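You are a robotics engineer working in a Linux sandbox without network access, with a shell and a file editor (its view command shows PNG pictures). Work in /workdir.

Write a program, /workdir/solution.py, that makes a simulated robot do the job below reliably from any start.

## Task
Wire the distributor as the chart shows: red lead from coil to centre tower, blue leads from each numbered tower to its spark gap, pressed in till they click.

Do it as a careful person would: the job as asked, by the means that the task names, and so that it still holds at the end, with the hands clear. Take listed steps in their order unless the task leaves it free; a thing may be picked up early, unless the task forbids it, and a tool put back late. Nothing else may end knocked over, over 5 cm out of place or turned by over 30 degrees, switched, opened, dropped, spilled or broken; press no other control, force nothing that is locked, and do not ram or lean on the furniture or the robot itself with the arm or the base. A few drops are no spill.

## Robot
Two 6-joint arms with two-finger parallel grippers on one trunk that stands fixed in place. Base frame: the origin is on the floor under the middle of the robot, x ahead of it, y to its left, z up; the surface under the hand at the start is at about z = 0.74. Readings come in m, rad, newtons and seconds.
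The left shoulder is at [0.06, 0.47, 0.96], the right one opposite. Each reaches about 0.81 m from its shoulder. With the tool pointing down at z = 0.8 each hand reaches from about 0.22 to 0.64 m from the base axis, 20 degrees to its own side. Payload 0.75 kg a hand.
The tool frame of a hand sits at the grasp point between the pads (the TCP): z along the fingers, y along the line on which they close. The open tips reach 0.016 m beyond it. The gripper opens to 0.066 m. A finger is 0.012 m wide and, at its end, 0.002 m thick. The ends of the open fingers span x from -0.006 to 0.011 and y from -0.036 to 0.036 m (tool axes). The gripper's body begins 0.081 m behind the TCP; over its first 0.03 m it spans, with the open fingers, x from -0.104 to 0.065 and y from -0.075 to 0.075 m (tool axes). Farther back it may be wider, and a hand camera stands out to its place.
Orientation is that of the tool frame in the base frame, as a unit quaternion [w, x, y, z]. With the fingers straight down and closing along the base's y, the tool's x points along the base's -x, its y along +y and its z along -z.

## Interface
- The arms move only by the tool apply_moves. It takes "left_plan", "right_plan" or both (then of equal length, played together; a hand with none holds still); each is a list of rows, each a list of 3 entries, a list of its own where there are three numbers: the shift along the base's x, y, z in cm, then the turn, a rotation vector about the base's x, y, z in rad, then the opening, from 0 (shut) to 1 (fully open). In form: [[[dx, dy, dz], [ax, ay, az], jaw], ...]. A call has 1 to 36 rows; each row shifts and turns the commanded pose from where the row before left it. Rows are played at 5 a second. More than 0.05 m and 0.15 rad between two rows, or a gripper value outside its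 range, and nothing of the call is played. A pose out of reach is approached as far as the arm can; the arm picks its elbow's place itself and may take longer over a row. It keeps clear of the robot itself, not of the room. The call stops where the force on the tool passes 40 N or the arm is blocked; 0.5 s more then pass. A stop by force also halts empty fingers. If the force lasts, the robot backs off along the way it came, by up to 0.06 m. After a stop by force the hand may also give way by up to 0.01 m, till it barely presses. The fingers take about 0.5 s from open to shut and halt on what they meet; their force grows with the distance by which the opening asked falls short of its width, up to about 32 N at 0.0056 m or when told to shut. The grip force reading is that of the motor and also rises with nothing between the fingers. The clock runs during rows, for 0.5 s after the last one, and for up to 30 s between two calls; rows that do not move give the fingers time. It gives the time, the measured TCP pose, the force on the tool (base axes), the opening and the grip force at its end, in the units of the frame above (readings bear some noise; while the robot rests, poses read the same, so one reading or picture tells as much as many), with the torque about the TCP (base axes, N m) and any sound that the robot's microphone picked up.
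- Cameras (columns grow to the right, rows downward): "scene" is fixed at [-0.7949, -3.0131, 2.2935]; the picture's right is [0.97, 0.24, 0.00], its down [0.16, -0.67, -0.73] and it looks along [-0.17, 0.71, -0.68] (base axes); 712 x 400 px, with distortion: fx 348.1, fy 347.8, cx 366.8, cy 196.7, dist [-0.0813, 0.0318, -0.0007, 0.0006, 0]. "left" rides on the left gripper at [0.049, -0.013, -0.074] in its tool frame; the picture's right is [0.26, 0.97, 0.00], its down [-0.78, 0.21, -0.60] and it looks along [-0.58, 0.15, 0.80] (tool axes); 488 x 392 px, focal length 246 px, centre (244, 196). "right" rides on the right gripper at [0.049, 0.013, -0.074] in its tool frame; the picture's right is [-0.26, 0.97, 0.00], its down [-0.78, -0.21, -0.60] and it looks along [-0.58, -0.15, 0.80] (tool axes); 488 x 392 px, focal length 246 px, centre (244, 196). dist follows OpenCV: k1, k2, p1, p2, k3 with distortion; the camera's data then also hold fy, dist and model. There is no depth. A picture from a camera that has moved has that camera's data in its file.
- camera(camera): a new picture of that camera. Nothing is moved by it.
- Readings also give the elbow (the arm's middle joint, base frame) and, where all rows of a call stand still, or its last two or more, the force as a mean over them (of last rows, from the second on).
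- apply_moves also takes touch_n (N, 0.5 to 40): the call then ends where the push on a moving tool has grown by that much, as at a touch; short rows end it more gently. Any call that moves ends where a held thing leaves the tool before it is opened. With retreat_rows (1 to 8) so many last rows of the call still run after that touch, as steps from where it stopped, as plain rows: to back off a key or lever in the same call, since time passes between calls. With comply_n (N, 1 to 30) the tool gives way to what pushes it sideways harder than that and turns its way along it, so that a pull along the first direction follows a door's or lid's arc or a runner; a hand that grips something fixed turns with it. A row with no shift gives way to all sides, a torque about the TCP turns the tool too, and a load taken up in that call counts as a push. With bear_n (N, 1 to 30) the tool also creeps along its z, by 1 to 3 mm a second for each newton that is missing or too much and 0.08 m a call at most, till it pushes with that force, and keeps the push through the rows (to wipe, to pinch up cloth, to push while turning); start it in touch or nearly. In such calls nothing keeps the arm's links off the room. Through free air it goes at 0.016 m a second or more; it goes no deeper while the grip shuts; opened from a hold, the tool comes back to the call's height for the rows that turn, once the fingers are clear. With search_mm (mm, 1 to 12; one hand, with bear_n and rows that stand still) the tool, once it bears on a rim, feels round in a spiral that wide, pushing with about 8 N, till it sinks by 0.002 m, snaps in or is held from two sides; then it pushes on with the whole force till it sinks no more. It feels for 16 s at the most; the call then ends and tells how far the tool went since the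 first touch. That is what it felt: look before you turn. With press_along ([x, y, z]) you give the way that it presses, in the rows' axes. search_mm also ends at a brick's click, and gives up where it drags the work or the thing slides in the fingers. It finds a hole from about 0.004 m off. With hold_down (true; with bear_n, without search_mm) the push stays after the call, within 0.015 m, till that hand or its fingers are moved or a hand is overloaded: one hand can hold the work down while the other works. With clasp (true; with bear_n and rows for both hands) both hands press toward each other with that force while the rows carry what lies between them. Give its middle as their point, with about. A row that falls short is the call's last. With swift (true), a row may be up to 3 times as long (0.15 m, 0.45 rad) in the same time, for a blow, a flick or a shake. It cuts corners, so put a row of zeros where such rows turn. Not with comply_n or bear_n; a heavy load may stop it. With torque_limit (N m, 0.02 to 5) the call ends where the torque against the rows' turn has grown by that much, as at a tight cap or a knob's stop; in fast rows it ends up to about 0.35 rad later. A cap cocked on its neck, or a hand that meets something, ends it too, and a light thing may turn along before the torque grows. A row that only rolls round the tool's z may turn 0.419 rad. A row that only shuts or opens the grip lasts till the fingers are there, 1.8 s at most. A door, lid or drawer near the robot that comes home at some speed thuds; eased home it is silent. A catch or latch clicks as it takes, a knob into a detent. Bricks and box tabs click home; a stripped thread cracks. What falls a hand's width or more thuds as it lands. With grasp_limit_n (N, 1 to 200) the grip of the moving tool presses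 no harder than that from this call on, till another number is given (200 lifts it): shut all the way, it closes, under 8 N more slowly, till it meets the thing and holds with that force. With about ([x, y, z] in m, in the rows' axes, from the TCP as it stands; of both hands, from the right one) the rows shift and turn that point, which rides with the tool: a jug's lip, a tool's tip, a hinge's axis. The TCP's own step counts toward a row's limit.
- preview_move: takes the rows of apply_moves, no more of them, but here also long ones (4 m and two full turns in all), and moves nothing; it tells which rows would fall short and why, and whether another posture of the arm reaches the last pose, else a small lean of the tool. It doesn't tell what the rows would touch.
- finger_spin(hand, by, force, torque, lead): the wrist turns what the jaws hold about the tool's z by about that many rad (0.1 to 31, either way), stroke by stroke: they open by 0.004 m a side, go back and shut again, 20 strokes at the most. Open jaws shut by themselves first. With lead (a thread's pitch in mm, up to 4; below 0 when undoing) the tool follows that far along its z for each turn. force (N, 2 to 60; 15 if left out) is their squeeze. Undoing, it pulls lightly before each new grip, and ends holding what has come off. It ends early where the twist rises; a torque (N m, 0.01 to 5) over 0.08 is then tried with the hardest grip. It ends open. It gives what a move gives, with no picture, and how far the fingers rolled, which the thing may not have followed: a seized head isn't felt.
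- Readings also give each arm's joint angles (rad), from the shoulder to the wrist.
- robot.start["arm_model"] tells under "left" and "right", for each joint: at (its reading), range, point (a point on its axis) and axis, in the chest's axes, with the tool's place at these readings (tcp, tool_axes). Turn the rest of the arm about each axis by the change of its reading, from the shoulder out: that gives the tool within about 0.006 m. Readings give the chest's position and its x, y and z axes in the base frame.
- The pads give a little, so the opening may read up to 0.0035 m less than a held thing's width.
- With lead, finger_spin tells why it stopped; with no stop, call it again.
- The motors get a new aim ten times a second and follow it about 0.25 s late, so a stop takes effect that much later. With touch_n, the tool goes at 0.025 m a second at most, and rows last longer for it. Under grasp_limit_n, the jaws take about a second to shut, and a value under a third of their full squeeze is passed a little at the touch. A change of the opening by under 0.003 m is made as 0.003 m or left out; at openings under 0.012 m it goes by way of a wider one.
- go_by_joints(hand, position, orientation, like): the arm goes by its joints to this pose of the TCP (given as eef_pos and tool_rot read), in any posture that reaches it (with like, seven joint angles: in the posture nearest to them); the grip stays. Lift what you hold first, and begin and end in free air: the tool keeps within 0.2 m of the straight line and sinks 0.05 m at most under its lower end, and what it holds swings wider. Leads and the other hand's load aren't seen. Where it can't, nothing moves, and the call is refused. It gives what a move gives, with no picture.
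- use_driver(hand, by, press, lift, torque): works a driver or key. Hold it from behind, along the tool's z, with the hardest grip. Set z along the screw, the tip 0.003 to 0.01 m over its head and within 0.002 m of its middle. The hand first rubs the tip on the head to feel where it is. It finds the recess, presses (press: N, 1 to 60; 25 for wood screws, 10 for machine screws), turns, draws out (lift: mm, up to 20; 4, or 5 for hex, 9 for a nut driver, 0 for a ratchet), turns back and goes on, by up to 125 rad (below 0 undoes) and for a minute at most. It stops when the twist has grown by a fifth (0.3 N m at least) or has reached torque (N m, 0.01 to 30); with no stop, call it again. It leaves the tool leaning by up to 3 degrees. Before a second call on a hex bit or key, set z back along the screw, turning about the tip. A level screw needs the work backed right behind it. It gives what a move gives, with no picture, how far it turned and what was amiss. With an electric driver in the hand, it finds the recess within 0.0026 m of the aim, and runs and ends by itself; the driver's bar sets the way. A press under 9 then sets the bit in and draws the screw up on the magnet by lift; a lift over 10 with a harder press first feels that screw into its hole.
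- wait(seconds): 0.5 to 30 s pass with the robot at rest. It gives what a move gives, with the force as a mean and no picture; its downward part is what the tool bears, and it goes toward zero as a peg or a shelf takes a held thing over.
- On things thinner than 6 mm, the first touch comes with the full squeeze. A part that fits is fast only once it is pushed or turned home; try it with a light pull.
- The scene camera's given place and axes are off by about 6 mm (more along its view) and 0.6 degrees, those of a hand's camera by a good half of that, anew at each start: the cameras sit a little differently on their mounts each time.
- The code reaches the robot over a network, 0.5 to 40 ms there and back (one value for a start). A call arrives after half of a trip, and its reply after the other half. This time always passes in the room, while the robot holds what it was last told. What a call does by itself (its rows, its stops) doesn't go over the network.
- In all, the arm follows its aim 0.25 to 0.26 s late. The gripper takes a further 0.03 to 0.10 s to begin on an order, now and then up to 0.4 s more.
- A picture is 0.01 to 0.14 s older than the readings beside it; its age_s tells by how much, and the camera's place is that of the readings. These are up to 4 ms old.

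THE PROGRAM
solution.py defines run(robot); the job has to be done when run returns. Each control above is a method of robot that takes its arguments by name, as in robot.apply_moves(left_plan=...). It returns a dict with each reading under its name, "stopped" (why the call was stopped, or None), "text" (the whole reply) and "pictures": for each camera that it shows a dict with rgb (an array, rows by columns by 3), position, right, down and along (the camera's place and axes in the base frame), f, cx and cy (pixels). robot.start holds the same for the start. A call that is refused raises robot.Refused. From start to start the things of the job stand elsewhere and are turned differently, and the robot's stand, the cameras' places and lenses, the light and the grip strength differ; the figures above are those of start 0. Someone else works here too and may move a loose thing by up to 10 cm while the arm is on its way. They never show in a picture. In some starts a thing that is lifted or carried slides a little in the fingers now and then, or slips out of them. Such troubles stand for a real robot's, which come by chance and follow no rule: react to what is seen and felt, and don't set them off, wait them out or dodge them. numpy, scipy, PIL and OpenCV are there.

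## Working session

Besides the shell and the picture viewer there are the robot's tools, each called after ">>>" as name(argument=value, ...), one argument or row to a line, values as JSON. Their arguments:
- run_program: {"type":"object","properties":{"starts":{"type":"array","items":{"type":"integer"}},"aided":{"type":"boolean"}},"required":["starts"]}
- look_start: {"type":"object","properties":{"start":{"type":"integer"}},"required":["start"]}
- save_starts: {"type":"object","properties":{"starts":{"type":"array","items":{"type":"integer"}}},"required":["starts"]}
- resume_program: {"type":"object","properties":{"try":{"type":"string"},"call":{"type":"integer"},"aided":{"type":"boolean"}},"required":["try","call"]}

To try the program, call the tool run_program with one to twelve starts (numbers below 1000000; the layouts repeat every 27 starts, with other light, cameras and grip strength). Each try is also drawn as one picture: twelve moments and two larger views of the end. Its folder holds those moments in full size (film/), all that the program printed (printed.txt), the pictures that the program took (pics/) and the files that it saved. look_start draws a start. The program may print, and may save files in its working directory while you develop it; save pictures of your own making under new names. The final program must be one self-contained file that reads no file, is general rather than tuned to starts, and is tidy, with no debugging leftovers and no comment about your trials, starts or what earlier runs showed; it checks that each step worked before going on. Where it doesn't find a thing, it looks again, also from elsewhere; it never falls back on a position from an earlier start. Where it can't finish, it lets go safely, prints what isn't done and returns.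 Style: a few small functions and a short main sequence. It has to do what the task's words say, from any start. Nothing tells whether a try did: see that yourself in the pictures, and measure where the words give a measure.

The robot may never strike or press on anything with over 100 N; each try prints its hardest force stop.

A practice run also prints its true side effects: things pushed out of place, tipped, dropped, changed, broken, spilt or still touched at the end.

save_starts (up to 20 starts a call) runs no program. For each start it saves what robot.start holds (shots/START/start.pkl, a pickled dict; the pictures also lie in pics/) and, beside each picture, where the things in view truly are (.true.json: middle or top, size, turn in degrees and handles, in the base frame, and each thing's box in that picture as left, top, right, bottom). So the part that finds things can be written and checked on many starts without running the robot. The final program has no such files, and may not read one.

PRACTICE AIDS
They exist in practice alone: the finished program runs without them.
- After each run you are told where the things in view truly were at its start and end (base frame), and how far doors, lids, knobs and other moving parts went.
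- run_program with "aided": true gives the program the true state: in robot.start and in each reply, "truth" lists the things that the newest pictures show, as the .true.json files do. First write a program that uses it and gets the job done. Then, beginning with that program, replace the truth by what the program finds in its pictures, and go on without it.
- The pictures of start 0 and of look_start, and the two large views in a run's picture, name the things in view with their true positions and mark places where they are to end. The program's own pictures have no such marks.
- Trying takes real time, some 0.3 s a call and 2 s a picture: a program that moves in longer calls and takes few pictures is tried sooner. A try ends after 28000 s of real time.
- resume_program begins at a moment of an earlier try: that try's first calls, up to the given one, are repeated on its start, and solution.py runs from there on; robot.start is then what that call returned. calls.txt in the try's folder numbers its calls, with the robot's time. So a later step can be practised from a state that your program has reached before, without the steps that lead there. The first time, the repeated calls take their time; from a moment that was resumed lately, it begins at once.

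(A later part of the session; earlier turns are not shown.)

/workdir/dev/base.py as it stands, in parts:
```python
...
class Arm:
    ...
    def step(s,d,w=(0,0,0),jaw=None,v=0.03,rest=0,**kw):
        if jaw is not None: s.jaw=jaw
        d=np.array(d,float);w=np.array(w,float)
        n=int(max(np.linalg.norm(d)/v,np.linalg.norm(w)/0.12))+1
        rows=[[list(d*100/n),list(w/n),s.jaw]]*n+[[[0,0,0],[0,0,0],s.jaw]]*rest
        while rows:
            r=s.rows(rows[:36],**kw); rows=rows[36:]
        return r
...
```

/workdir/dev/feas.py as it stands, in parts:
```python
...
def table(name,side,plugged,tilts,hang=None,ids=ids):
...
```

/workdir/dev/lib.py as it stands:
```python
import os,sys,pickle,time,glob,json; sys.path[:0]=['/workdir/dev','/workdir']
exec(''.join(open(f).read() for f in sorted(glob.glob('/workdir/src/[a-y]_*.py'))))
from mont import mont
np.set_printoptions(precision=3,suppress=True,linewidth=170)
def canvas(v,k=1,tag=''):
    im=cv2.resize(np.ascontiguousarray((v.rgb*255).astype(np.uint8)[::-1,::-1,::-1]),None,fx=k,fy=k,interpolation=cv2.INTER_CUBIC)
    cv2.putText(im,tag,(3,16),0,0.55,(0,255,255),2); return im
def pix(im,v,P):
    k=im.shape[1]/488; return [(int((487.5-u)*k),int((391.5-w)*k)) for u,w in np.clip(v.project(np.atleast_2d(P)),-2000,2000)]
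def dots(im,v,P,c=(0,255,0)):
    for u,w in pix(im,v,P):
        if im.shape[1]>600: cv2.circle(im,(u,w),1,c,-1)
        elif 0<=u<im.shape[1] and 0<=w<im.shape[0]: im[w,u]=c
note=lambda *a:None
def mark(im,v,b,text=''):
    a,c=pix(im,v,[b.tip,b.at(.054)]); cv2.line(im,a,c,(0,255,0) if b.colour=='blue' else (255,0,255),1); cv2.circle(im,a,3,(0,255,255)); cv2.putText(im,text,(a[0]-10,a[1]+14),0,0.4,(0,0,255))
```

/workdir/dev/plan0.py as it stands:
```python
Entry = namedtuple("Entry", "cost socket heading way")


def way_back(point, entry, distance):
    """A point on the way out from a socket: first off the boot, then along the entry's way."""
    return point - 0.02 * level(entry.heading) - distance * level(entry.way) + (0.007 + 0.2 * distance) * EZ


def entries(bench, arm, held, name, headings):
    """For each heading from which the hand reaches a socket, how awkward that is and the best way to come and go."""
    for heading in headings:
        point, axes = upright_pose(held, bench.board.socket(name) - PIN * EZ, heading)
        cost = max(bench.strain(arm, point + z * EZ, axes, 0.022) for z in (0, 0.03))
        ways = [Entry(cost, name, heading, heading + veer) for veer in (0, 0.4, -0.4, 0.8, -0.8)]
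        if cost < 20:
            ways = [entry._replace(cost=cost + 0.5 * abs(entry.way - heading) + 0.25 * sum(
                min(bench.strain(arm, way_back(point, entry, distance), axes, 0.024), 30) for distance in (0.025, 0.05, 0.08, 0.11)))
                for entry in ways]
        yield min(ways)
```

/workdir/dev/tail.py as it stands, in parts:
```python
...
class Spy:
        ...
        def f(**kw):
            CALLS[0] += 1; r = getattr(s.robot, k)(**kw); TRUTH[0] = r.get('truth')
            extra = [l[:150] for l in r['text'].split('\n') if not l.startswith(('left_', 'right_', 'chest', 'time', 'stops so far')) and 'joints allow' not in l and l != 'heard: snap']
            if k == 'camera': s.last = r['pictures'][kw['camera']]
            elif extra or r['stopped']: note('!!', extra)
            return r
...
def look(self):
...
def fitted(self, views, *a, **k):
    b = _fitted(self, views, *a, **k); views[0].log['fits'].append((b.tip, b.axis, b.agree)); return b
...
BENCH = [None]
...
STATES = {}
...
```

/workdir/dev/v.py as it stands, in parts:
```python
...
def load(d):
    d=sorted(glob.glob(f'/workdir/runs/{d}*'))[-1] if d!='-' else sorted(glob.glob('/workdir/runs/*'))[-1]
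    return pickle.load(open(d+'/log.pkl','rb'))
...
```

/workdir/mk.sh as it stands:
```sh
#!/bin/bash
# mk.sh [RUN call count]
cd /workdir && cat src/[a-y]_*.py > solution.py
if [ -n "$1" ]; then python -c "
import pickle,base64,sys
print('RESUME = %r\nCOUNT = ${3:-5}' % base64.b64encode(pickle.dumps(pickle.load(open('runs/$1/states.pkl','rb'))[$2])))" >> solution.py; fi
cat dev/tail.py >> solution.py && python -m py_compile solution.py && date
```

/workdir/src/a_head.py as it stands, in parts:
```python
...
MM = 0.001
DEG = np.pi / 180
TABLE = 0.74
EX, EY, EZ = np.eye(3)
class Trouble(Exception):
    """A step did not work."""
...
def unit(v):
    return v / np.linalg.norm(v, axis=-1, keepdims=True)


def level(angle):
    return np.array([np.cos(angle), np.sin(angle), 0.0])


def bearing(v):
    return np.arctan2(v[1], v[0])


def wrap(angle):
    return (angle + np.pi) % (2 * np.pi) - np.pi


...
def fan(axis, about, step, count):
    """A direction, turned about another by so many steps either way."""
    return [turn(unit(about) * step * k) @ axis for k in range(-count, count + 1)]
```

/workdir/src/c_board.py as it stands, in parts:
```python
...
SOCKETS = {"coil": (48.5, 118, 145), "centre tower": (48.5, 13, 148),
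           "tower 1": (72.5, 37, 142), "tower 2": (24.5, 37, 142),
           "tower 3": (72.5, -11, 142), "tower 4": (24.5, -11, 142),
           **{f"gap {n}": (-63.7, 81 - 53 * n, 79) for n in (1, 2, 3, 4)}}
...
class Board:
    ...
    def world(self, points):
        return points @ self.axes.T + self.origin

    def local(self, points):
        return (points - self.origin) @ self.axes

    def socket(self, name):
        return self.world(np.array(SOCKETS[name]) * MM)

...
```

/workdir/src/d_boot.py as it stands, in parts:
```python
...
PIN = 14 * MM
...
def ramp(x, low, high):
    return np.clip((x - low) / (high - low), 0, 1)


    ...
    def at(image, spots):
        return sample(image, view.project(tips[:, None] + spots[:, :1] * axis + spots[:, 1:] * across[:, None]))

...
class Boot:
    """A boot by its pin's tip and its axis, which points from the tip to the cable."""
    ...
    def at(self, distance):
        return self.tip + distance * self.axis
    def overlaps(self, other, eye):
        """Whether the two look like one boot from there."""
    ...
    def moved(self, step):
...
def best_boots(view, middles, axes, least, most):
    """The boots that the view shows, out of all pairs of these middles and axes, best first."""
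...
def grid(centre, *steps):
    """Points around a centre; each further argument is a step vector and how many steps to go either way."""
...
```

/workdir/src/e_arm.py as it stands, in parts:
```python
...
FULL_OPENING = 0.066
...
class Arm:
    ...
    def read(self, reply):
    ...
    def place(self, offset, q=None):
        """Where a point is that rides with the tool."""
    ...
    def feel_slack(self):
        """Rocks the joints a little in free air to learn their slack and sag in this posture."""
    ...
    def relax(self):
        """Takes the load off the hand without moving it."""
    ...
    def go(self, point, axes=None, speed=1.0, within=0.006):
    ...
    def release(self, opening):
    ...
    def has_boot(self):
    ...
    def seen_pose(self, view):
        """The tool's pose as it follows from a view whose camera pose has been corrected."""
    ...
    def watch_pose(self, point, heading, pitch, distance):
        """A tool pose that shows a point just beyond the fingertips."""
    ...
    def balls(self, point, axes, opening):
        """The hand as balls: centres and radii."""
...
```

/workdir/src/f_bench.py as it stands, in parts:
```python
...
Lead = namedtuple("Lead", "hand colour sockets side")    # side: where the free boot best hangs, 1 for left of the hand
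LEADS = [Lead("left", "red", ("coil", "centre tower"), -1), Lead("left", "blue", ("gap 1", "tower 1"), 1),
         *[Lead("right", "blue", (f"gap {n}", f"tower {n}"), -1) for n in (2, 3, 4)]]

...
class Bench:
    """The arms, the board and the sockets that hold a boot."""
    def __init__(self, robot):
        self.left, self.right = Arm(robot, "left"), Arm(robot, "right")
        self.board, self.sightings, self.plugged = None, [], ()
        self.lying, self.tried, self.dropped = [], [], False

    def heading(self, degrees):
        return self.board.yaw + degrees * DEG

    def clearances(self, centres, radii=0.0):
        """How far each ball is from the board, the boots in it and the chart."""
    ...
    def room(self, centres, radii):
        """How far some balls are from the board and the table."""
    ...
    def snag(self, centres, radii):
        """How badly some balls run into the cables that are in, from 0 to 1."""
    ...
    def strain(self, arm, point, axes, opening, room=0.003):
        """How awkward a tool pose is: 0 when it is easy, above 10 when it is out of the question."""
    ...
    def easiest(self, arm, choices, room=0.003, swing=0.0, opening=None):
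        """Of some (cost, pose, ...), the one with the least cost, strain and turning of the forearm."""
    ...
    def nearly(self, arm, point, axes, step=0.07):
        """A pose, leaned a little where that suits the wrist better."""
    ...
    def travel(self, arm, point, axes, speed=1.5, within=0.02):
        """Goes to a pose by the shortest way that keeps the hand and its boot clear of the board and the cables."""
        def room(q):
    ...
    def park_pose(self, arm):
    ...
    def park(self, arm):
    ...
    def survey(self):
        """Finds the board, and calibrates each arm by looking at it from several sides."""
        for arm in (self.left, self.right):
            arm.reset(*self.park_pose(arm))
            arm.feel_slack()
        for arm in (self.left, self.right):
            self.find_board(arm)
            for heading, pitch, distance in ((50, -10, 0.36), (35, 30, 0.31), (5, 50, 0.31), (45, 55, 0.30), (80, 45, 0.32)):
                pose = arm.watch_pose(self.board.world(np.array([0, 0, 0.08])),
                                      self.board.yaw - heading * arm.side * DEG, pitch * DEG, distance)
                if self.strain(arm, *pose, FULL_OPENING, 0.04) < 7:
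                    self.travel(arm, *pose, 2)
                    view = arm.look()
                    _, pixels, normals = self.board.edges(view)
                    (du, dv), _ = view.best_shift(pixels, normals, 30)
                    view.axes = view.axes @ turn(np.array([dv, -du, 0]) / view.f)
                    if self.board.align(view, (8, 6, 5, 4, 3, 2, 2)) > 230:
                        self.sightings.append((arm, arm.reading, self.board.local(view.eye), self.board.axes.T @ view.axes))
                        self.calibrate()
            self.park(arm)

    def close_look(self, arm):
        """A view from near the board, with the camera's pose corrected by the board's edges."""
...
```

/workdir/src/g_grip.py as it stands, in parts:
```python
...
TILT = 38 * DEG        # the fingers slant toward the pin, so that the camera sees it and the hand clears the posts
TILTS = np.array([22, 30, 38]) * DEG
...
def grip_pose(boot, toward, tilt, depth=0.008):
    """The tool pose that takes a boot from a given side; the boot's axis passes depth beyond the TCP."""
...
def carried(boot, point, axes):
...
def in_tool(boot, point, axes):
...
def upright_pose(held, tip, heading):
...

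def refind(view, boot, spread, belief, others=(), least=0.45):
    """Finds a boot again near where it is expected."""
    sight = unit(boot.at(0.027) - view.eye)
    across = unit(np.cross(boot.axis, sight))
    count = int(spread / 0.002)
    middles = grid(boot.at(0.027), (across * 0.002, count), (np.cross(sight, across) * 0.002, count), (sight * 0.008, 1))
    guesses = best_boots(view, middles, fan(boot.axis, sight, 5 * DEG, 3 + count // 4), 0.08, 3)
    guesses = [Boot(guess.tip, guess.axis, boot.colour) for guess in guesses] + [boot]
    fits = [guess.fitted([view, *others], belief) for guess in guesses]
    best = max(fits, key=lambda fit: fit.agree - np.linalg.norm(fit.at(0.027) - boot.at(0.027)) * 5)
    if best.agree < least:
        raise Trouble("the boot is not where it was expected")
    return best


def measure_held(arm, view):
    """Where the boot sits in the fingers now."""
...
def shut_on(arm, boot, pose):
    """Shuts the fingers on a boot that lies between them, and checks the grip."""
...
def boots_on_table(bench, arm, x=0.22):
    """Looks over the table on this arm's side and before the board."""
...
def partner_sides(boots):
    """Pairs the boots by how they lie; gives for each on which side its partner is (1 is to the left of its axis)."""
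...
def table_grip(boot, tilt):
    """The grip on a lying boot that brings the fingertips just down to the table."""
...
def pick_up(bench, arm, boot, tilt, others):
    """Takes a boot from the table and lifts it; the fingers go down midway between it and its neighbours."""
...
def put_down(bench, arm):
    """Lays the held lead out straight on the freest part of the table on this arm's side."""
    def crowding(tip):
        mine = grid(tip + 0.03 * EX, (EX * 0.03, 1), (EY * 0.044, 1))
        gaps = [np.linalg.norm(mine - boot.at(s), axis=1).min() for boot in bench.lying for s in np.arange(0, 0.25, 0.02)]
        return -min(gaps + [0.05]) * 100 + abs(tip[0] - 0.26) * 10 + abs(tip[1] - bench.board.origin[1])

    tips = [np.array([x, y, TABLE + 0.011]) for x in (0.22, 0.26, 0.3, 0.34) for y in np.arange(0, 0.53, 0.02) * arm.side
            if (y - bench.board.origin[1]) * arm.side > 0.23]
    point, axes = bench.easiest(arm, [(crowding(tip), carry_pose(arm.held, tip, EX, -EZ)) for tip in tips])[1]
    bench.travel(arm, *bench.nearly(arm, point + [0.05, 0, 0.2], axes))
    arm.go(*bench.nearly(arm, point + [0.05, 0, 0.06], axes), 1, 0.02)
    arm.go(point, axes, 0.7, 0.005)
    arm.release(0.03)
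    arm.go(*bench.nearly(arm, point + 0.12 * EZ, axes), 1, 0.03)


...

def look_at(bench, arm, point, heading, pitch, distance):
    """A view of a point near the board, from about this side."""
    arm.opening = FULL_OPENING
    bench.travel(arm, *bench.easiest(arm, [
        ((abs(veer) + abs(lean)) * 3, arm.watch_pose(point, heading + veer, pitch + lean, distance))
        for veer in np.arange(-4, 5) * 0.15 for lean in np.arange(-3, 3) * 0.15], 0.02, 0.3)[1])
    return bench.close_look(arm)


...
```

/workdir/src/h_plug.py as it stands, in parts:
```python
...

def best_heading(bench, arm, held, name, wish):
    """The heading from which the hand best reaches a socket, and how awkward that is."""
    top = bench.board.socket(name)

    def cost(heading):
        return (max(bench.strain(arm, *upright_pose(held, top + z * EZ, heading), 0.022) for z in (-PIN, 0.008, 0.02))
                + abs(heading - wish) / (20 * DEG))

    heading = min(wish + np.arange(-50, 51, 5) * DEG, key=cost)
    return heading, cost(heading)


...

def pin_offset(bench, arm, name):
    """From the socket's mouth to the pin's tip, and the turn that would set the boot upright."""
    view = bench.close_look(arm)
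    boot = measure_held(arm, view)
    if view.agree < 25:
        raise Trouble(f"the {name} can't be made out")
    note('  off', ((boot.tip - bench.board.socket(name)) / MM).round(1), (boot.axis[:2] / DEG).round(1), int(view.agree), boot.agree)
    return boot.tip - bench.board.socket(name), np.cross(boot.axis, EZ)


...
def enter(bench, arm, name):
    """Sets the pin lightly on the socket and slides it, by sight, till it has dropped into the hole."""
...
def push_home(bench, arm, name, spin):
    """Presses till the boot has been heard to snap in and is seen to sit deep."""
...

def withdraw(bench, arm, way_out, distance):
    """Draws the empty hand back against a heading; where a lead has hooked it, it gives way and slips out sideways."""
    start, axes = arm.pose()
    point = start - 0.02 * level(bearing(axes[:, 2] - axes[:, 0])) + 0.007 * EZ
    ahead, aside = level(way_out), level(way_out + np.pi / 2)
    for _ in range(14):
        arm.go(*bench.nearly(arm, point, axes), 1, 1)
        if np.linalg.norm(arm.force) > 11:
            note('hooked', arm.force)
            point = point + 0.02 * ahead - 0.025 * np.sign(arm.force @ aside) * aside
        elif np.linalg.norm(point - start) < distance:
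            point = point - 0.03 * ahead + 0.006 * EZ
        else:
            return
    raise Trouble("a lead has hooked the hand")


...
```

```bash
cd /workdir && mv src/i_main.py dev/i_main_old.py && cd dev && time python t_plan.py; python - <<'EOF'
import pickle
L=pickle.load(open('/workdir/dev/layouts.pkl','rb')); print([(k,round(float(v[0][0])-.014,2),round(float(v[0][1]),2)) for k,v in L.items() if k<27])
EOF
```

```text
C             0.0 h -40 w -40 t22 |  0.0 h -25 w -25 t30 |  0.0 h -30 w -30 t22 |  0.0 h -30 w -30 t22 |  0.0 h -25 w -25 t22 |  0.0 h -15 w -15 t22
T1            1.8 h -40 w -40 t22 |  3.0 h-110 w -87 t30 |  3.0 h-110 w -87 t30 |  2.8 h -30 w -30 t38 |  3.7 h -20 w -20 t38 |  3.0 h-110 w -87 t30
T1first       0.5 h -35 w -35 t22 |  1.4 h -25 w -25 t30 |  1.0 h -30 w  -7 t22 |  0.6 h -30 w -30 t22 |  1.1 h -25 w -25 t22 |  2.9 h -20 w -20 t30
T2            0.9 h -30 w  -7 t22 |  4.3 h  70 w 116 t38 |  3.1 h  70 w  70 t22 |  2.7 h -20 w -20 t30 |  3.1 h  70 w  70 t22 |  8.7 h  65 w 111 t22
T2first       0.9 h -30 w  -7 t22 |  0.1 h  45 w  45 t22 |  0.9 h  40 w  40 t22 |  0.0 h  60 w  60 t22 |  1.0 h  70 w  70 t22 |  4.2 h  45 w  22 t22
T3            0.0 h  70 w  70 t22 |  0.0 h  75 w  75 t22 |  0.0 h  70 w  70 t22 |  0.0 h  70 w  70 t22 |  0.0 h  70 w  70 t22 |  3.3 h  65 w  65 t22
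T4 after 3    0.0 h 100 w 100 t22 |  0.0 h 100 w 100 t22 |  0.0 h 100 w 100 t22 |  0.0 h 100 w 100 t22 |  0.0 h 100 w 100 t22 |  4.3 h  75 w  75 t30
T4 before 3   0.0 h 100 w 100 t22 |  0.0 h 100 w 100 t22 |  0.0 h 100 w 100 t22 |  0.0 h 100 w 100 t22 |  0.0 h 100 w 100 t22 |  2.9 h  70 w  93 t30
T3 after 4    0.0 h  75 w  75 t22 |  0.0 h  75 w  75 t22 |  0.0 h  75 w  75 t22 |  0.0 h  75 w  75 t22 |  0.0 h  75 w  75 t22 |  3.6 h  70 w  93 t22
[(0, 0.43, 0.04), (1, 0.42, -0.02), (2, 0.36, 0.08), (3, 0.41, -0.07), (4, 0.47, -0.07), (5, 0.46, 0.04), (6, 0.37, 0.08), (7, 0.42, 0.08), (8, 0.47, 0.14), (9, 0.37, 0.14), (10, 0.43, 0.14), (11, 0.42, 0.08), (12, 0.46, 0.03), (13, 0.37, 0.04), (14, 0.37, 0.04), (15, 0.42, 0.08), (16, 0.42, 0.09), (17, 0.41, -0.02), (18, 0.37, -0.06), (19, 0.41, -0.06), (20, 0.41, 0.03), (21, 0.47, -0.06), (22, 0.47, 0.03), (23, 0.42, -0.01), (24, 0.37, -0.05), (25, 0.47, -0.06), (26, 0.37, 0.08)]
real	0m10.062s
user	0m10.006s
sys	0m0.042s
```

```bash
cd /workdir && python - <<'EOF'
s=open('src/f_bench.py').read()
s=s.replace('''        self.lying, self.tried, self.dropped = [], [], False

    def heading(self, degrees):
        return self.board.yaw + degrees * DEG
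''','''        self.lying, self.expected, self.dropped = [], None, False
        self.choice, self.failed = (None, None), []

    def heading(self, arm, degrees):
        """A direction, counted from the board's x away from the arm's own side."""
        return self.board.yaw - degrees * DEG * arm.side

    def failures(self, kind, vector, within):
        """How often a choice like this has ended in a mishap."""
        return sum(np.linalg.norm(vector - other) < within for other_kind, other in self.failed if other_kind == kind)
''')
s=s.replace('''                                      self.board.yaw - heading * arm.side * DEG, pitch * DEG, distance)''','''                                      self.heading(arm, heading), pitch * DEG, distance)''')
s=s.rstrip()+'''

    def aim_at(self, arm, point, heading, pitch, distance):
        """Turns the open hand's camera to a point, from about this side."""
        arm.opening = FULL_OPENING
        self.travel(arm, *self.easiest(arm, [
            ((abs(veer) + abs(lean)) * 4, arm.watch_pose(point, heading + veer, pitch + lean, distance + back))
            for veer in np.arange(-4, 5) * 0.15 for lean in np.arange(-3, 3) * 0.15 for back in (0, 0.04)], 0.02, 0.3)[1])

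'''
open('src/f_bench.py','w').write(s)

s=open('src/g_grip.py').read()
s=s.lstrip('\n'); s='\n'+s
s=s.replace("def refind(view, boot, spread, belief, others=(), least=0.45):","def refind(view, boot, spread, belief, least=0.45):").replace("guess.fitted([view, *others], belief)","guess.fitted([view], belief)")
s=s[:s.index('def look_at(')]+'''def loose_boots_in(bench, view, centre, radius, colour, known):
    """What one view shows of boots near a point, other than those known."""
    ahead = level(bearing(centre - view.eye))
    sight, across, count = unit(centre - view.eye), np.cross(EZ, ahead), int(radius / 0.003)
    middles = grid(centre, (sight * 0.025, count // 9), (across * 0.003, count), (np.cross(sight, across) * 0.003, count))
    middles = middles[(np.linalg.norm(middles - centre, axis=1) < radius) & (middles[:, 2] > TABLE - 0.01)]
    axes = [unit(axis + slant * sight) for axis in fan(across, sight, 9 * DEG, 20) for slant in (0, 0.8)]
    guesses = [guess for guess in best_boots(view, middles, axes, 0.1, 16)
               if guess.colour == colour and not any(guess.overlaps(boot, view.eye) for boot in known)]
    boots = []
    for guess in guesses[:5]:
        boot = guess.fitted([view], lambda b: (b.axis - guess.axis) / 0.4)
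        boot.score, boot.eye = guess.score + boot.agree, view.eye
        boots += [boot] * (boot.agree > 0.35)
    return boots


def crossed(first, second):
    """The boot in space that fits two sightings best, scored by them and by how well they agree."""
    def misses(step):
        boot = first.moved(step)
        return np.concatenate([np.cross(unit(seen.at(s) - seen.eye), boot.at(s) - seen.eye) / 0.007
                               for seen in (first, second) for s in (0.002, 0.052)] + [step[3:] * 0.2])

    fit = least_squares(misses, np.zeros(6), x_scale=[0.01] * 3 + [0.3] * 3, max_nfev=20)
    boot = first.moved(fit.x)
    boot.score = first.score + second.score - np.linalg.norm(fit.fun)
    return boot


def locate(bench, views, centre, radius, colour, known):
    """Takes one view after another till two of them, from different sides, agree on a loose boot."""
    seen, boots = [], []
    for count, view in enumerate(views):
        new = loose_boots_in(bench, view, centre, radius, colour, known)
        boots += [crossed(a, b) for a in seen for b in new if unit(a.tip - a.eye) @ unit(b.tip - b.eye) < 0.97]
        boots = [boot for boot in boots if bench.room(boot.at(0.027)[None], 0) > 0 and np.linalg.norm(boot.at(0.027) - centre) < radius]
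        seen += new
        note('seen', [(round(b.score, 2), round(b.agree, 2)) for b in new], 'pairs', sorted([round(b.score, 2) for b in boots])[::-1][:3])
        best = max(boots, key=lambda boot: boot.score - 2 * np.linalg.norm(boot.at(0.027) - centre), default=None)
        if best and best.score > max(1.7 - 0.25 * count, 0.9):
            return best
    raise Trouble("no loose boot can be made out")


def find_loose(bench, arm, centre, radius, colour, heading):
    """Looks for a loose boot near a point on the board."""
    def views():
        for veer, pitch in ((20, 48), (-20, 48), (0, 15), (55, 45), (-55, 45), (90, 35), (-90, 35)):
            bench.aim_at(arm, centre, heading + veer * DEG, pitch * DEG, 0.12 + radius)
            yield bench.close_look(arm)

    seated = [Boot(bench.board.socket(name) - PIN * EZ, EZ) for name in bench.plugged]
    return locate(bench, views(), centre, radius, colour, seated + bench.lying)


def free_boot(bench, arm, lead):
    """Turns the upright lead before the other hand's camera; gives the boot that hangs free, in the tool's frame."""
    watcher = bench.left if arm is bench.right else bench.right
    tip = np.array([0.25, bench.board.origin[1] + 0.24 * arm.side, 0.94])
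    poses = [bench.easiest(arm, [(5 * abs(veer), upright_pose(arm.held, tip, bench.heading(arm, degrees) + veer))
                                 for veer in np.arange(-2, 3) * 0.1])[1] for degrees in (55, 95, 20, 75, 120)]
    point, axes = poses[0]
    held = carried(arm.held, point, axes)

    def views():
        for pose in poses:
            bench.travel(arm, *pose)
            view, (now, turned) = watcher.look(), arm.pose()
            view.eye, view.axes = point + axes @ ((view.eye - now) @ turned), axes @ turned.T @ view.axes
            yield view

    boot = Boot(tip + 0.055 * lead.side * unit(np.cross(EZ, axes[:, 2])) - 0.045 * EZ, EZ, lead.colour)
    bench.travel(arm, point, axes)
    bench.aim_at(watcher, tip - 0.02 * EZ, bench.heading(watcher, 85), 42 * DEG, 0.28)
    with suppress(Trouble):
        boot = locate(bench, views(), tip, 0.2, lead.colour, [held])
    note('free', (upright_pose(Boot(0 * EZ, arm.held.axis), 0 * EZ, 0)[1] @ axes.T @ (boot.at(.027) - held.at(.027)) / MM).round(),
         (upright_pose(arm.held, 0 * EZ, 0)[1] @ axes.T @ boot.axis).round(2), hasattr(boot, 'score'))
    bench.travel(watcher, *bench.park_pose(watcher), 2)
    return in_tool(boot, point, axes)


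Grip = namedtuple("Grip", "cost toward tilt")


def loose_grip(bench, arm, boot, onward, step=6):
    """The best side and slant for taking a loose boot; onward gives for each slant what follows: its cost and heading."""
    grips = [Grip(200, EX, TILT)]
    for toward in fan(unit(np.cross(boot.axis, [0.6, 0.8, 0.001])), boot.axis, step * DEG, 180 // step):
        for tilt, (cost, heading) in onward.items():
            point, axes = grip_pose(boot, toward, tilt)
            cost += np.linalg.norm(toward - level(heading)) + 3 * bench.failures("grip", toward, 0.3)
            for back, opening, share in ((0, 0.028, 1), (0.028, 0.028, 0.5), (0.06, 0.04, 0.3)):
                if axes[2, 2] < 0.1 and cost < grips[-1].cost:
                    cost += share * min(bench.strain(arm, point - back * axes[:, 2], axes, opening, 0.009), 100 if back == 0 else 20)
            if axes[2, 2] < 0.1 and cost < grips[-1].cost:
                grips.append(Grip(cost, toward, tilt))
    return grips[-1]


def take_loose(bench, arm, boot, onward):
    """Closes in on a loose boot by sight and takes it."""
    cost, toward, tilt = loose_grip(bench, arm, boot, onward)
    note('take', (bench.board.local(boot.at(0.027)) / MM).round(), boot.axis.round(2), 'cost', cost, 'h', round(bearing(toward) / DEG), toward[2], round(tilt / DEG))
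    bench.choice = "grip", toward
    for distance, spread, arm.opening in ((0.085, 0.02, 0.055), (0.055, 0.016, 0.04), (0.028, 0.012, 0.028)):
        point, axes = grip_pose(boot, toward, tilt)
        bench.travel(arm, *bench.nearly(arm, point - distance * axes[:, 2], axes), 1.2, 0.12 * distance)
        view, before = bench.close_look(arm), boot
        boot = refind(view, boot, spread, lambda b: np.r_[(b.axis - before.axis) / 0.1, (b.tip - before.tip) / 0.008], 0.38)
        note('refound', (bench.board.local(boot.at(0.027)) / MM).round(), boot.axis.round(2), boot.agree)
    point, axes = grip_pose(boot, toward, tilt)
    if bench.room(*arm.balls(point, axes, 0.024)) < -0.002:
        raise Trouble("there is no room for the fingers at the loose boot")
    arm.go(*bench.nearly(arm, point + arm.pose()[0] - arm.seen_pose(view)[0], axes, 0.02), 0.5, 0.0025)
    shut_on(arm, boot, (point, axes))

'''
open('src/g_grip.py','w').write(s)

s=open('src/h_plug.py').read()
a=s.index('def best_heading'); b=s.index('def pin_offset')
s=s[:a]+'''Entry = namedtuple("Entry", "cost socket heading way")


def way_back(point, entry, distance):
    """A point on the way out from a socket: first off the boot, then along the entry's way."""
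    return point - 0.02 * level(entry.heading) - distance * level(entry.way) + (0.007 + 0.2 * distance) * EZ


def entries(bench, arm, held, name, headings=None):
    """For each heading of the hand at a socket, how awkward it is and the best way to come and go."""
    for heading in bench.heading(arm, np.arange(-10, 116, 5)) if headings is None else headings:
        point, axes = upright_pose(held, bench.board.socket(name) - PIN * EZ, heading)
        cost = max(bench.strain(arm, point + z * EZ, axes, 0.022) for z in (0, 0.03)) + 2 * bench.failures(name, heading, 0.2)
        ways = [Entry(cost, name, heading, heading + veer) for veer in (0, 0.4, -0.4, 0.8, -0.8)]
        yield ways[0] if cost > 20 else min(entry._replace(cost=cost + 0.5 * abs(entry.way - heading) + sum(
            min(bench.strain(arm, way_back(point, entry, distance), axes, 0.024), 12) / 4 for distance in (0.025, 0.05, 0.08, 0.11)))
            for entry in ways)


def onward_costs(bench, arm, name):
    """For each slant of the grip, how awkward a socket is to reach and from which heading."""
    upright, costs = Boot(np.zeros(3), EZ), {}
    for tilt in TILTS:
        entry = min(entries(bench, arm, in_tool(upright, *grip_pose(upright, EX, tilt, 0.01)), name))
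        costs[tilt] = entry.cost + (TILT - tilt) / (8 * DEG), entry.heading
    return costs


'''+s[b:]
s=s[:s.index('def withdraw')]+'''def withdraw(bench, arm, entry, distance):
    """Draws the hand back along an entry's way; where a lead has hooked it, it gives way and slips out sideways."""
    (point, axes), aside, gone = arm.pose(), level(entry.way + np.pi / 2), 0
    for _ in range(16):
        arm.go(*bench.nearly(arm, way_back(point, entry, gone), axes), 1, 1)
        if np.linalg.norm(arm.force) > 12:
            note('hooked', gone, arm.force)
            point, gone = point - 0.02 * np.sign(arm.force @ aside) * aside + 0.01 * EZ, max(gone - 0.02, 0)
        elif gone < distance:
            gone += 0.028
        else:
            return
    raise Trouble("a lead has hooked the hand")


def plug(bench, arm, entry):
    """Plugs the held boot into a socket and lets go of it; gives the entry as it was made."""
    name, top = entry.socket, bench.board.socket(entry.socket)
    bench.choice = name, entry.heading
    point, axes = upright_pose(arm.held, top + 0.024 * EZ, entry.heading)
    bench.travel(arm, *bench.nearly(arm, way_back(point, entry, 0.11), axes))
    arm.feel_slack()
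    measure_held(arm, bench.close_look(arm))
    entry = min(entries(bench, arm, arm.held, name, entry.heading + np.arange(-3, 4) * 3 * DEG),
                key=lambda other: other.cost + 3 * abs(other.heading - entry.heading))
    note('entry', name, 'cost', entry.cost, 'h', round(entry.heading / DEG), 'w', round(entry.way / DEG))
    point, axes = upright_pose(arm.held, top + 0.024 * EZ, entry.heading)
    for distance in (0.055, 0):
        arm.go(*bench.nearly(arm, way_back(point, entry, distance), axes), 1, 0.012)
    arm.go(point - 0.015 * EZ, axes, 0.6, 0.005)
    note('  force', arm.force)
    push_home(bench, arm, name, enter(bench, arm, name))
    bench.plugged += (name,)
    arm.release(0.024)
    return entry

'''
open('src/h_plug.py','w').write(s)
EOF
cat > src/i_main.py <<'EOF'

# ---------------------------------------------------------------- one lead

def choose_boot(bench, arm, lead, boots):
    """The lying boot, and the slant of the grip, that suit this lead best. A steep grip only serves to move a lead."""
    sides = partner_sides(boots)
    tilts = {0: 9, -20 * DEG: 10, **{tilt: cost for tilt, (cost, _) in onward_costs(bench, arm, lead.sockets[0]).items()}}
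    choices = []
    for boot in boots:
        away = (boot.tip[1] - bench.board.origin[1]) * arm.side
        cost = (3 * (sides.get(boot) != lead.side) + 6 * boot.clutter + 4 * (1 - boot.agree) + 8 * boot.tip[0] + 10 * abs(away)
                + 20 * (away < 0.12 and arm is bench.left and lead.colour == "blue") + 4 * bench.failures("boot", boot.tip, 0.025))
        choices += [(cost + extra, table_grip(boot, tilt), boot, tilt) for tilt, extra in tilts.items()]
    note([(b.colour, b.at(.027)[:2], round(bearing(b.axis) / DEG), b.clutter, int(sides.get(b, 0))) for b in boots])
    return bench.easiest(arm, choices, 0.004, 0, 0.028)[2:]


def clear_board(bench, arm, colour):
    """Moves a lead that has fallen on the board to the table."""
    heading, middle = bench.heading(arm, 50), bench.board.world(np.array([-0.03, 0.05 * arm.side, 0.05]))
    take_loose(bench, arm, find_loose(bench, arm, middle, 0.19, colour, heading), dict.fromkeys(TILTS, (0, heading)))
    arm.go(*bench.nearly(arm, np.r_[arm.pose()[0][:2], 1.02], arm.pose()[1]), 1, 0.03)
    put_down(bench, arm)


def fetch(bench, arm, lead):
    """Takes a lead by one of its boots."""
    due = sum(2 for other in LEADS[LEADS.index(lead):] if other[:2] == lead[:2])
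    for x in (0.22, 0.22, 0.36, 0.22):
        bench.lying = boots_on_table(bench, arm, x)
        boots = [boot for boot in bench.lying if boot.colour == lead.colour]
        if len(boots) < due - 1 and bench.dropped:
            bench.dropped = False
            clear_board(bench, arm, lead.colour)
        elif boots:
            boot, tilt = choose_boot(bench, arm, lead, boots)
            note('chosen', boot.at(.027), round(tilt / DEG))
            bench.choice, bench.lying = ("boot", boot.tip), [other for other in bench.lying if other is not boot]
            pick_up(bench, arm, boot, tilt, bench.lying)
            if tilt > 0:
                return
            put_down(bench, arm)
    bench.dropped = True
    raise Trouble(f"no {lead.colour} lead can be taken")


def hanging_cost(bench, boot, entry, other):
    """How badly a free boot would hang: against the board, among the cables, or so that the lead must twist."""
    top = bench.board.socket(entry.socket)
    leg = np.array([boot.at(s) for s in (0, 0.02, 0.04, 0.07, 0.11, 0.15)])
    twist = wrap(bearing(boot.at(0.054) - top) - bearing(bench.board.socket(other) - top))
    return (6 * ramp(bench.room(leg[:4], 0.004), 0.012, -0.008) + 1.2 * twist ** 2
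            + 3 * sum(bench.snag(leg - distance * level(entry.way), 0.008) for distance in (0, 0.03, 0.06)))


def plan(bench, arm, lead, free):
    """The first socket and heading after which the free boot is best taken and plugged in, and where it will hang."""
    before, plans = bench.plugged, []
    for first, second in (lead.sockets, lead.sockets[::-1]):
        choices = []
        for entry in entries(bench, arm, arm.held, first):
            boot = carried(free, *upright_pose(arm.held, bench.board.socket(first) - PIN * EZ, entry.heading))
            choices.append((entry.cost + hanging_cost(bench, boot, entry, second) + 3 * ("tower" in first), entry, boot))
        bench.plugged = before + (first,)
        onward = onward_costs(bench, arm, second)
        for cost, entry, boot in sorted(choices)[:12]:
            plans.append((cost + loose_grip(bench, arm, boot, onward, 10).cost, entry, boot))
        bench.plugged = before
    return min(plans)


def first_end(bench, arm, lead):
    fetch(bench, arm, lead)
    cost, entry, bench.expected = plan(bench, arm, lead, free_boot(bench, arm, lead))
    note('plan', entry.socket, round(entry.heading / DEG), 'cost', cost, (bench.board.local(bench.expected.at(0.027)) / MM).round(), bench.expected.axis.round(2))
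    withdraw(bench, arm, plug(bench, arm, entry), 0.05)


def second_end(bench, arm, lead, name):
    onward = onward_costs(bench, arm, name)
    toward, middle = loose_grip(bench, arm, bench.expected, onward).toward, bench.expected.at(0.027)
    heading = bearing(toward + 0.3 * level(onward[TILT][1]))
    bench.expected = find_loose(bench, arm, middle, min(0.08 + 0.02 * len(bench.failed), 0.16), lead.colour, heading)
    take_loose(bench, arm, bench.expected, onward)
    withdraw(bench, arm, plug(bench, arm, min(entries(bench, arm, arm.held, name))), 0.13)


def back_out(bench, arm, tethered):
    """After a mishap: puts a boot that is still held back, frees the hand and parks it."""
    bench.failed.append(bench.choice)
    with suppress(Trouble):
        arm.relax()
        if arm.held is not None and arm.has_boot():
            point, axes = arm.pose()
            if np.linalg.norm(point - arm.taken_at[0]) > 0.015:
                arm.go(*bench.nearly(arm, point + 0.035 * EZ, axes), 0.5, 1)
                bench.travel(arm, *arm.taken_at) if tethered else put_down(bench, arm)
        elif arm.held is not None:
            bench.dropped = True
    for veer in (0, 0.8, -0.8):
        with suppress(Trouble):
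            arm.release(max(arm.opening, 0.026))
            axes = arm.pose()[1]
            heading = bearing(axes[:, 2] - axes[:, 0])
            if bench.room(*arm.balls(*arm.pose(), arm.opening)) < 0.06:
                arm.go(*bench.nearly(arm, arm.pose()[0] - 0.015 * axes[:, 2], axes), 0.7, 1)
                withdraw(bench, arm, Entry(0, None, heading, heading - veer * arm.side), 0.08)
            bench.park(bench.left)
            return bench.park(bench.right)


def wire(bench, lead):
    """Plugs in both ends of a lead, starting again from what is found after each mishap."""
    arm, bench.failed = getattr(bench, lead.hand), []
    for _ in range(TRIES):
        try:
            if not set(lead.sockets) & set(bench.plugged):
                mark(bench, lead)
                first_end(bench, arm, lead)
            for name in set(lead.sockets) - set(bench.plugged):
                mark(bench, lead)
                second_end(bench, arm, lead, name)
            return bench.park(arm)
        except Trouble as trouble:
            oops(trouble)
            back_out(bench, arm, bool(set(lead.sockets) & set(bench.plugged)))


def run(robot):
    bench = Bench(robot)
    try:
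        bench.survey()
        for lead in LEADS:
            wire(bench, lead)
    except Trouble as trouble:
        print(f"Stopped: {trouble}")
    empty = [name for name in SOCKETS if name not in bench.plugged]
    print(f"Not wired: {', '.join(empty)}" if empty else "All five leads are in.")
EOF
python - <<'EOF'
s=open('/workdir/dev/tail.py').read()
a=s.index('def mark('); b=s.index('_run = ')
s=s[:a]+'''TRIES = 4
def mark(bench, lead):
    arm = getattr(bench, lead.hand); note('=====', LEADS.index(lead), len(bench.plugged), arm.reply['time'])
    keep = lambda o, skip: {k: v for k, v in o.__dict__.items() if k not in skip}; e = bench.expected
    STATES[CALLS[0]] = dict(lead=LEADS.index(lead), board=(*bench.board.origin[:2], bench.board.yaw), plugged=bench.plugged, expected=e and (e.tip, e.axis, e.colour),
        lying=[(b.tip, b.axis, b.colour) for b in bench.lying], arms={n: pickle.loads(pickle.dumps(keep(getattr(bench, n), ('robot', 'reply', 'held')))) for n in ('left', 'right')})
    pickle.dump(STATES, open('states.pkl', 'wb'))
def oops(trouble):
    tb = traceback.extract_tb(sys.exc_info()[2]); note('OOPS', str(trouble)[:60], '/'.join(f.name for f in tb[1:]))
    bench = BENCH[0]; arm = sys._getframe(1).f_locals['arm']; other = bench.left if arm is bench.right else bench.right
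    if np.linalg.norm(other.pose()[0] - bench.park_pose(other)[0]) < .05 and np.linalg.norm(arm.pose()[0] - bench.board.origin) < .3:
        with suppress(Trouble):
            bench.aim_at(other, bench.board.world(np.array([-.02, 0, .15])), bench.heading(other, 65), 45 * DEG, .45); observe(other); bench.travel(other, *bench.park_pose(other), 2)
def observe(arm): arm.look(); note('observed')
def resumed(robot):
    import base64
    st = pickle.loads(base64.b64decode(RESUME)); bench = Bench(robot); bench.board = Board(*st['board']); bench.plugged = st['plugged']; bench.lying = [Boot(*b) for b in st['lying']]
    bench.expected = st['expected'] and Boot(*st['expected'])
    for n, d in st['arms'].items(): getattr(bench, n).__dict__.update(d)
    for lead in LEADS[st['lead']:st['lead'] + COUNT]: wire(bench, lead)
    print(bench.plugged)
'''+s[b:]
open('/workdir/dev/tail.py','w').write(s)
EOF
cat > dev/t_plan2.py <<'EOF'
from lib import *
class R:
    start={f'{n}_{k}':v for n in('left','right') for k,v in (('width',.066),('joint angles',[0,0,0,1,0,1,0]),('contact_force',[0,0,0]))}
up=Boot(np.zeros(3),EZ)
if __name__=='__main__':
  for x,y in ((.38,-.07),(.43,.08),(.48,.14)):
    b=Bench(R); b.board=Board(x,y,0)
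    for lead in LEADS:
        a=getattr(b,lead.hand); pose=grip_pose(up,EX,38*DEG,.011); a.held=in_tool(up,*pose); row=[]; t=time.time()
        for side in (lead.side,-lead.side):
            free=in_tool(Boot(np.array([0,.055*side,-.045]),EZ),*pose)
            c,e,B=plan(b,a,lead,free); b.plugged+=(e.socket,); other=[n for n in lead.sockets if n!=e.socket][0]; on=onward_costs(b,a,other); g=loose_grip(b,a,B,on); b.plugged=b.plugged[:-1]
            row.append(f'{c:4.1f} {e.socket[:7]:7} h{e.heading/DEG:4.0f} e{e.cost:.1f} B{(b.board.local(B.at(.027))/MM).round().astype(int)} grip {bearing(g.toward)/DEG:4.0f} t{g.tilt/DEG:.0f} {g.cost-on[g.tilt][0]:.1f} then {on[g.tilt][1]/DEG:4.0f} {on[g.tilt][0]:.1f}')
        print(' | '.join(row),f'{(time.time()-t)/2:.0f}s'); b.plugged+=lead.sockets
EOF
./mk.sh && cd dev && python t_plan2.py
```

```text
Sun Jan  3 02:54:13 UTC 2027
 1.8 coil    h -70 e0.0 B[ -3  99 113] grip  -37 t38 0.0 then  -35 0.0 |  3.9 coil    h -90 e0.0 B[103 118 113] grip  -85 t38 1.1 then  -35 0.0 1s
 7.8 gap 1   h -30 e0.0 B[-36  76  47] grip  -79 t38 0.8 then  -30 2.8 | 13.2 gap 1   h-105 e0.0 B[-117   42   47] grip   -1 t38 0.5 then  -30 2.8 1s
14.2 gap 2   h  70 e0.2 B[-12 -44  47] grip   95 t38 8.6 then   70 3.5 |  6.7 tower 2 h  70 e1.5 B[-27  56 110] grip  -31 t38 0.4 then  -10 0.0 1s
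 3.5 gap 3   h  95 e0.0 B[ -9 -73  47] grip   95 t38 0.4 then   75 0.0 |  8.5 gap 3   h  75 e0.0 B[-117  -64   47] grip   -1 t38 1.2 then   75 0.0 1s
 4.4 gap 4   h 115 e0.0 B[ -14 -108   47] grip  101 t30 0.0 then  100 1.0 |  6.9 tower 4 h 110 e1.4 B[-27 -30 110] grip  131 t38 1.9 then  -10 0.0 1s
 1.1 coil    h -50 e0.1 B[  6  83 113] grip  -19 t38 0.0 then  -20 0.0 |  4.2 coil    h -90 e0.0 B[103 118 113] grip  -85 t38 1.3 then  -20 0.0 1s
 8.7 gap 1   h -35 e0.0 B[-32  73  47] grip  -85 t30 0.7 then -110 4.2 | 13.9 gap 1   h-105 e0.0 B[-117   42   47] grip   -1 t38 0.3 then  -20 3.8 1s
18.1 gap 2   h  75 e1.0 B[-11 -39  47] grip   89 t38 8.4 then   70 3.5 |  9.6 tower 2 h  65 e1.3 B[-25  60 110] grip   41 t38 3.4 then  -10 0.0 1s
 3.5 gap 3   h  95 e0.0 B[ -9 -73  47] grip   95 t38 0.4 then   75 0.0 |  8.6 gap 3   h  75 e0.1 B[-117  -64   47] grip   -1 t38 1.2 then   75 0.0 1s
 4.4 gap 4   h 115 e0.0 B[ -14 -108   47] grip  101 t30 0.0 then  100 1.0 |  7.4 gap 4   h  75 e0.0 B[-117 -117   47] grip   -1 t30 1.6 then  100 1.0 1s
 0.8 coil    h -45 e0.0 B[ 10  79 113] grip  -13 t38 0.0 then  -15 0.0 |  4.2 coil    h -90 e0.0 B[104 118 113] grip  -85 t38 1.4 then  -15 0.0 1s
 9.9 gap 1   h -65 e0.0 B[-14  51  47] grip  -73 t30 1.8 then  -40 4.2 | 14.8 gap 1   h-105 e0.0 B[-117   42   47] grip   -1 t30 0.7 then  -40 4.2 1s
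34.6 gap 2   h  40 e0.0 B[-28 -67  47] grip  101 t22 28.0 then   70 8.1 | 16.6 gap 2   h  80 e0.0 B[-118  -15   47] grip   17 t22 2.5 then   70 8.1 1s
 9.3 gap 3   h  75 e0.0 B[-11 -92  47] grip  101 t22 0.6 then   65 5.0 | 13.5 gap 3   h  75 e0.0 B[-117  -64   47] grip   -1 t22 1.2 then   65 5.0 1s
 8.8 gap 4   h 115 e0.0 B[ -14 -108   47] grip  101 t30 0.5 then   75 5.0 | 11.1 gap 4   h  75 e0.0 B[-117 -117   47] grip   -1 t30 1.3 then   75 5.0 1s
```

```bash
cd /workdir/dev && cat > t_g2.py <<'EOF'
from t_plan2 import *
b=Bench(R); b.board=Board(.43,.03,0); a=b.right; b.plugged=('coil','centre tower','gap 1','tower 1','gap 2')
for B in ((-12,-44,47),(-16,-53,47),(-12,-44,60)):
  boot=Boot(b.board.world(np.array(B)*MM)-.027*EZ,EZ)
  for t in (38,30,45):
    row=[]
    for h in range(70,131,10):
        p,ax=grip_pose(boot,level(h*DEG),t*DEG); c,r=a.balls(p,ax,.028); cl=b.clearances(c,r); i=cl.argmin()
        row.append(f'h{h}:{cl[i]/MM:3.0f}#{i:2d} s{b.snag(c,r):.1f}')
    print(B,t,' '.join(row))
EOF
python t_g2.py
```

```text
(-12, -44, 47) 38 h70:-21#35 s0.0 h80: -8#35 s0.0 h90:  0#35 s0.0 h100: -3#25 s0.0 h110:-10#25 s0.0 h120:-10#24 s0.0 h130:-12#26 s0.0
(-12, -44, 47) 30 h70:-23#35 s0.0 h80:-23#35 s0.0 h90: -6#35 s0.0 h100: -4#24 s0.0 h110: -9#24 s0.0 h120:-10#24 s0.0 h130:-12#27 s0.0
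(-12, -44, 47) 45 h70:-23#35 s0.0 h80: -7#35 s0.0 h90:  4#24 s0.0 h100: -4#25 s0.0 h110:-10#25 s0.0 h120:-10#23 s0.0 h130:-12#26 s0.0
(-16, -53, 47) 38 h70:-12#35 s0.0 h80: -8#35 s0.0 h90: -2#35 s0.0 h100:  2#24 s0.0 h110: -3#24 s0.0 h120:-10#25 s0.0 h130:-10#25 s0.0
(-16, -53, 47) 30 h70:-23#35 s0.0 h80:-22#35 s0.0 h90: -9#35 s0.0 h100:  2#24 s0.0 h110: -5#24 s0.0 h120:-10#24 s0.0 h130:-10#24 s0.0
(-16, -53, 47) 45 h70:-15#35 s0.0 h80: -3#35 s0.0 h90:  4# 4 s0.0 h100:  3#24 s0.0 h110: -5#25 s0.0 h120:-10#25 s0.0 h130:-10#23 s0.0
(-12, -44, 60) 38 h70:-21#35 s0.0 h80: -5#35 s0.0 h90:  6#25 s0.0 h100: -3#25 s0.0 h110:-10#25 s0.0 h120:-10#25 s0.0 h130:-12#26 s0.0
(-12, -44, 60) 30 h70:-20#35 s0.0 h80:-10#35 s0.0 h90: -1#35 s0.0 h100:  0#24 s0.0 h110: -8#22 s0.0 h120:-10#25 s0.0 h130:-10#23 s0.0
(-12, -44, 60) 45 h70:-11#35 s0.0 h80: -3#35 s0.0 h90:  4#25 s0.0 h100: -3#25 s0.0 h110: -7#22 s0.0 h120:-10#23 s0.0 h130:-10#23 s0.0
```

```bash
cd /workdir && python - <<'EOF'
s=open('src/f_bench.py').read()
s=s.replace('''         *[Lead("right", "blue", (f"gap {n}", f"tower {n}"), -1) for n in (2, 3, 4)]]''','''         Lead("right", "blue", ("gap 2", "tower 2"), 1), Lead("right", "blue", ("gap 3", "tower 3"), -1),
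         Lead("right", "blue", ("gap 4", "tower 4"), -1)]''')
open('src/f_bench.py','w').write(s)
s=open('src/h_plug.py').read()
s=s.replace('''    for heading in bench.heading(arm, np.arange(-10, 116, 5)) if headings is None else headings:
''','''    widest = 65 if name == "tower 1" else 115      # from farther round, lead 1 would be wound about the red one
    for heading in bench.heading(arm, np.arange(-10, widest + 1, 5)) if headings is None else headings:
''')
open('src/h_plug.py','w').write(s)
s=open('src/g_grip.py').read()
s=s.replace('''    boot = Boot(tip + 0.055 * lead.side * unit(np.cross(EZ, axes[:, 2])) - 0.045 * EZ, EZ, lead.colour)
''','''    boot = carried(usual_free_boot(arm.held, lead), point, axes)
''')
s=s.replace('''def free_boot(''','''def usual_free_boot(held, lead):
    """Where the free boot of a lead without kinks hangs, in the tool's frame."""
    return Boot(held.tip + 0.055 * lead.side * EY - 0.045 * held.axis, held.axis, lead.colour)


def free_boot(''')
s=s.replace('''    arm.release(0.03)
''','''    bench.choice = "boot", arm.place(arm.held.tip)
    arm.release(0.03)
''')
open('src/g_grip.py','w').write(s)
s=open('src/i_main.py').read()
s=s.replace('''    withdraw(bench, arm, plug(bench, arm, entry), 0.05)
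''','''    if not bench.failed and cost > plan(bench, arm, lead, usual_free_boot(arm.held, lead))[0] + 7:
        put_down(bench, arm)
        raise Trouble("the lead hangs awkwardly from this boot")
    withdraw(bench, arm, plug(bench, arm, entry), 0.05)
''').replace("min(0.08 + 0.02 * len(bench.failed), 0.16)","min(0.1 + 0.02 * len(bench.failed), 0.16)")
open('src/i_main.py','w').write(s)
EOF
./mk.sh; cd dev; python - <<'EOF'
from t_plan2 import *
pose=grip_pose(up,EX,38*DEG,.011); h=in_tool(up,*pose); print(carried(usual_free_boot(h,LEADS[1]),*pose).tip)
EOF
cat > /workdir/dev/s.sh <<'EOF'
#!/bin/bash
# s.sh RUNPREFIX : one line per step of every start
for d in /workdir/runs/$1*; do echo "## $(basename $d)"; grep -E "${P:-free|plan|take|OOPS|hooked|EXC|observed}" $d/notes.txt | sed 's/  */ /g; s/\[ /[/g; s/ \]/]/g; s/\. / /g; s/\.\]/]/g; s/0\.\([0-9]\)/.\1/g' | cut -c1-${W:-120} | head -${N:-60}; done
EOF
chmod +x /workdir/dev/s.sh
```

```text
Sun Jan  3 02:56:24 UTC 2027
[ 0.     0.055 -0.045]
```

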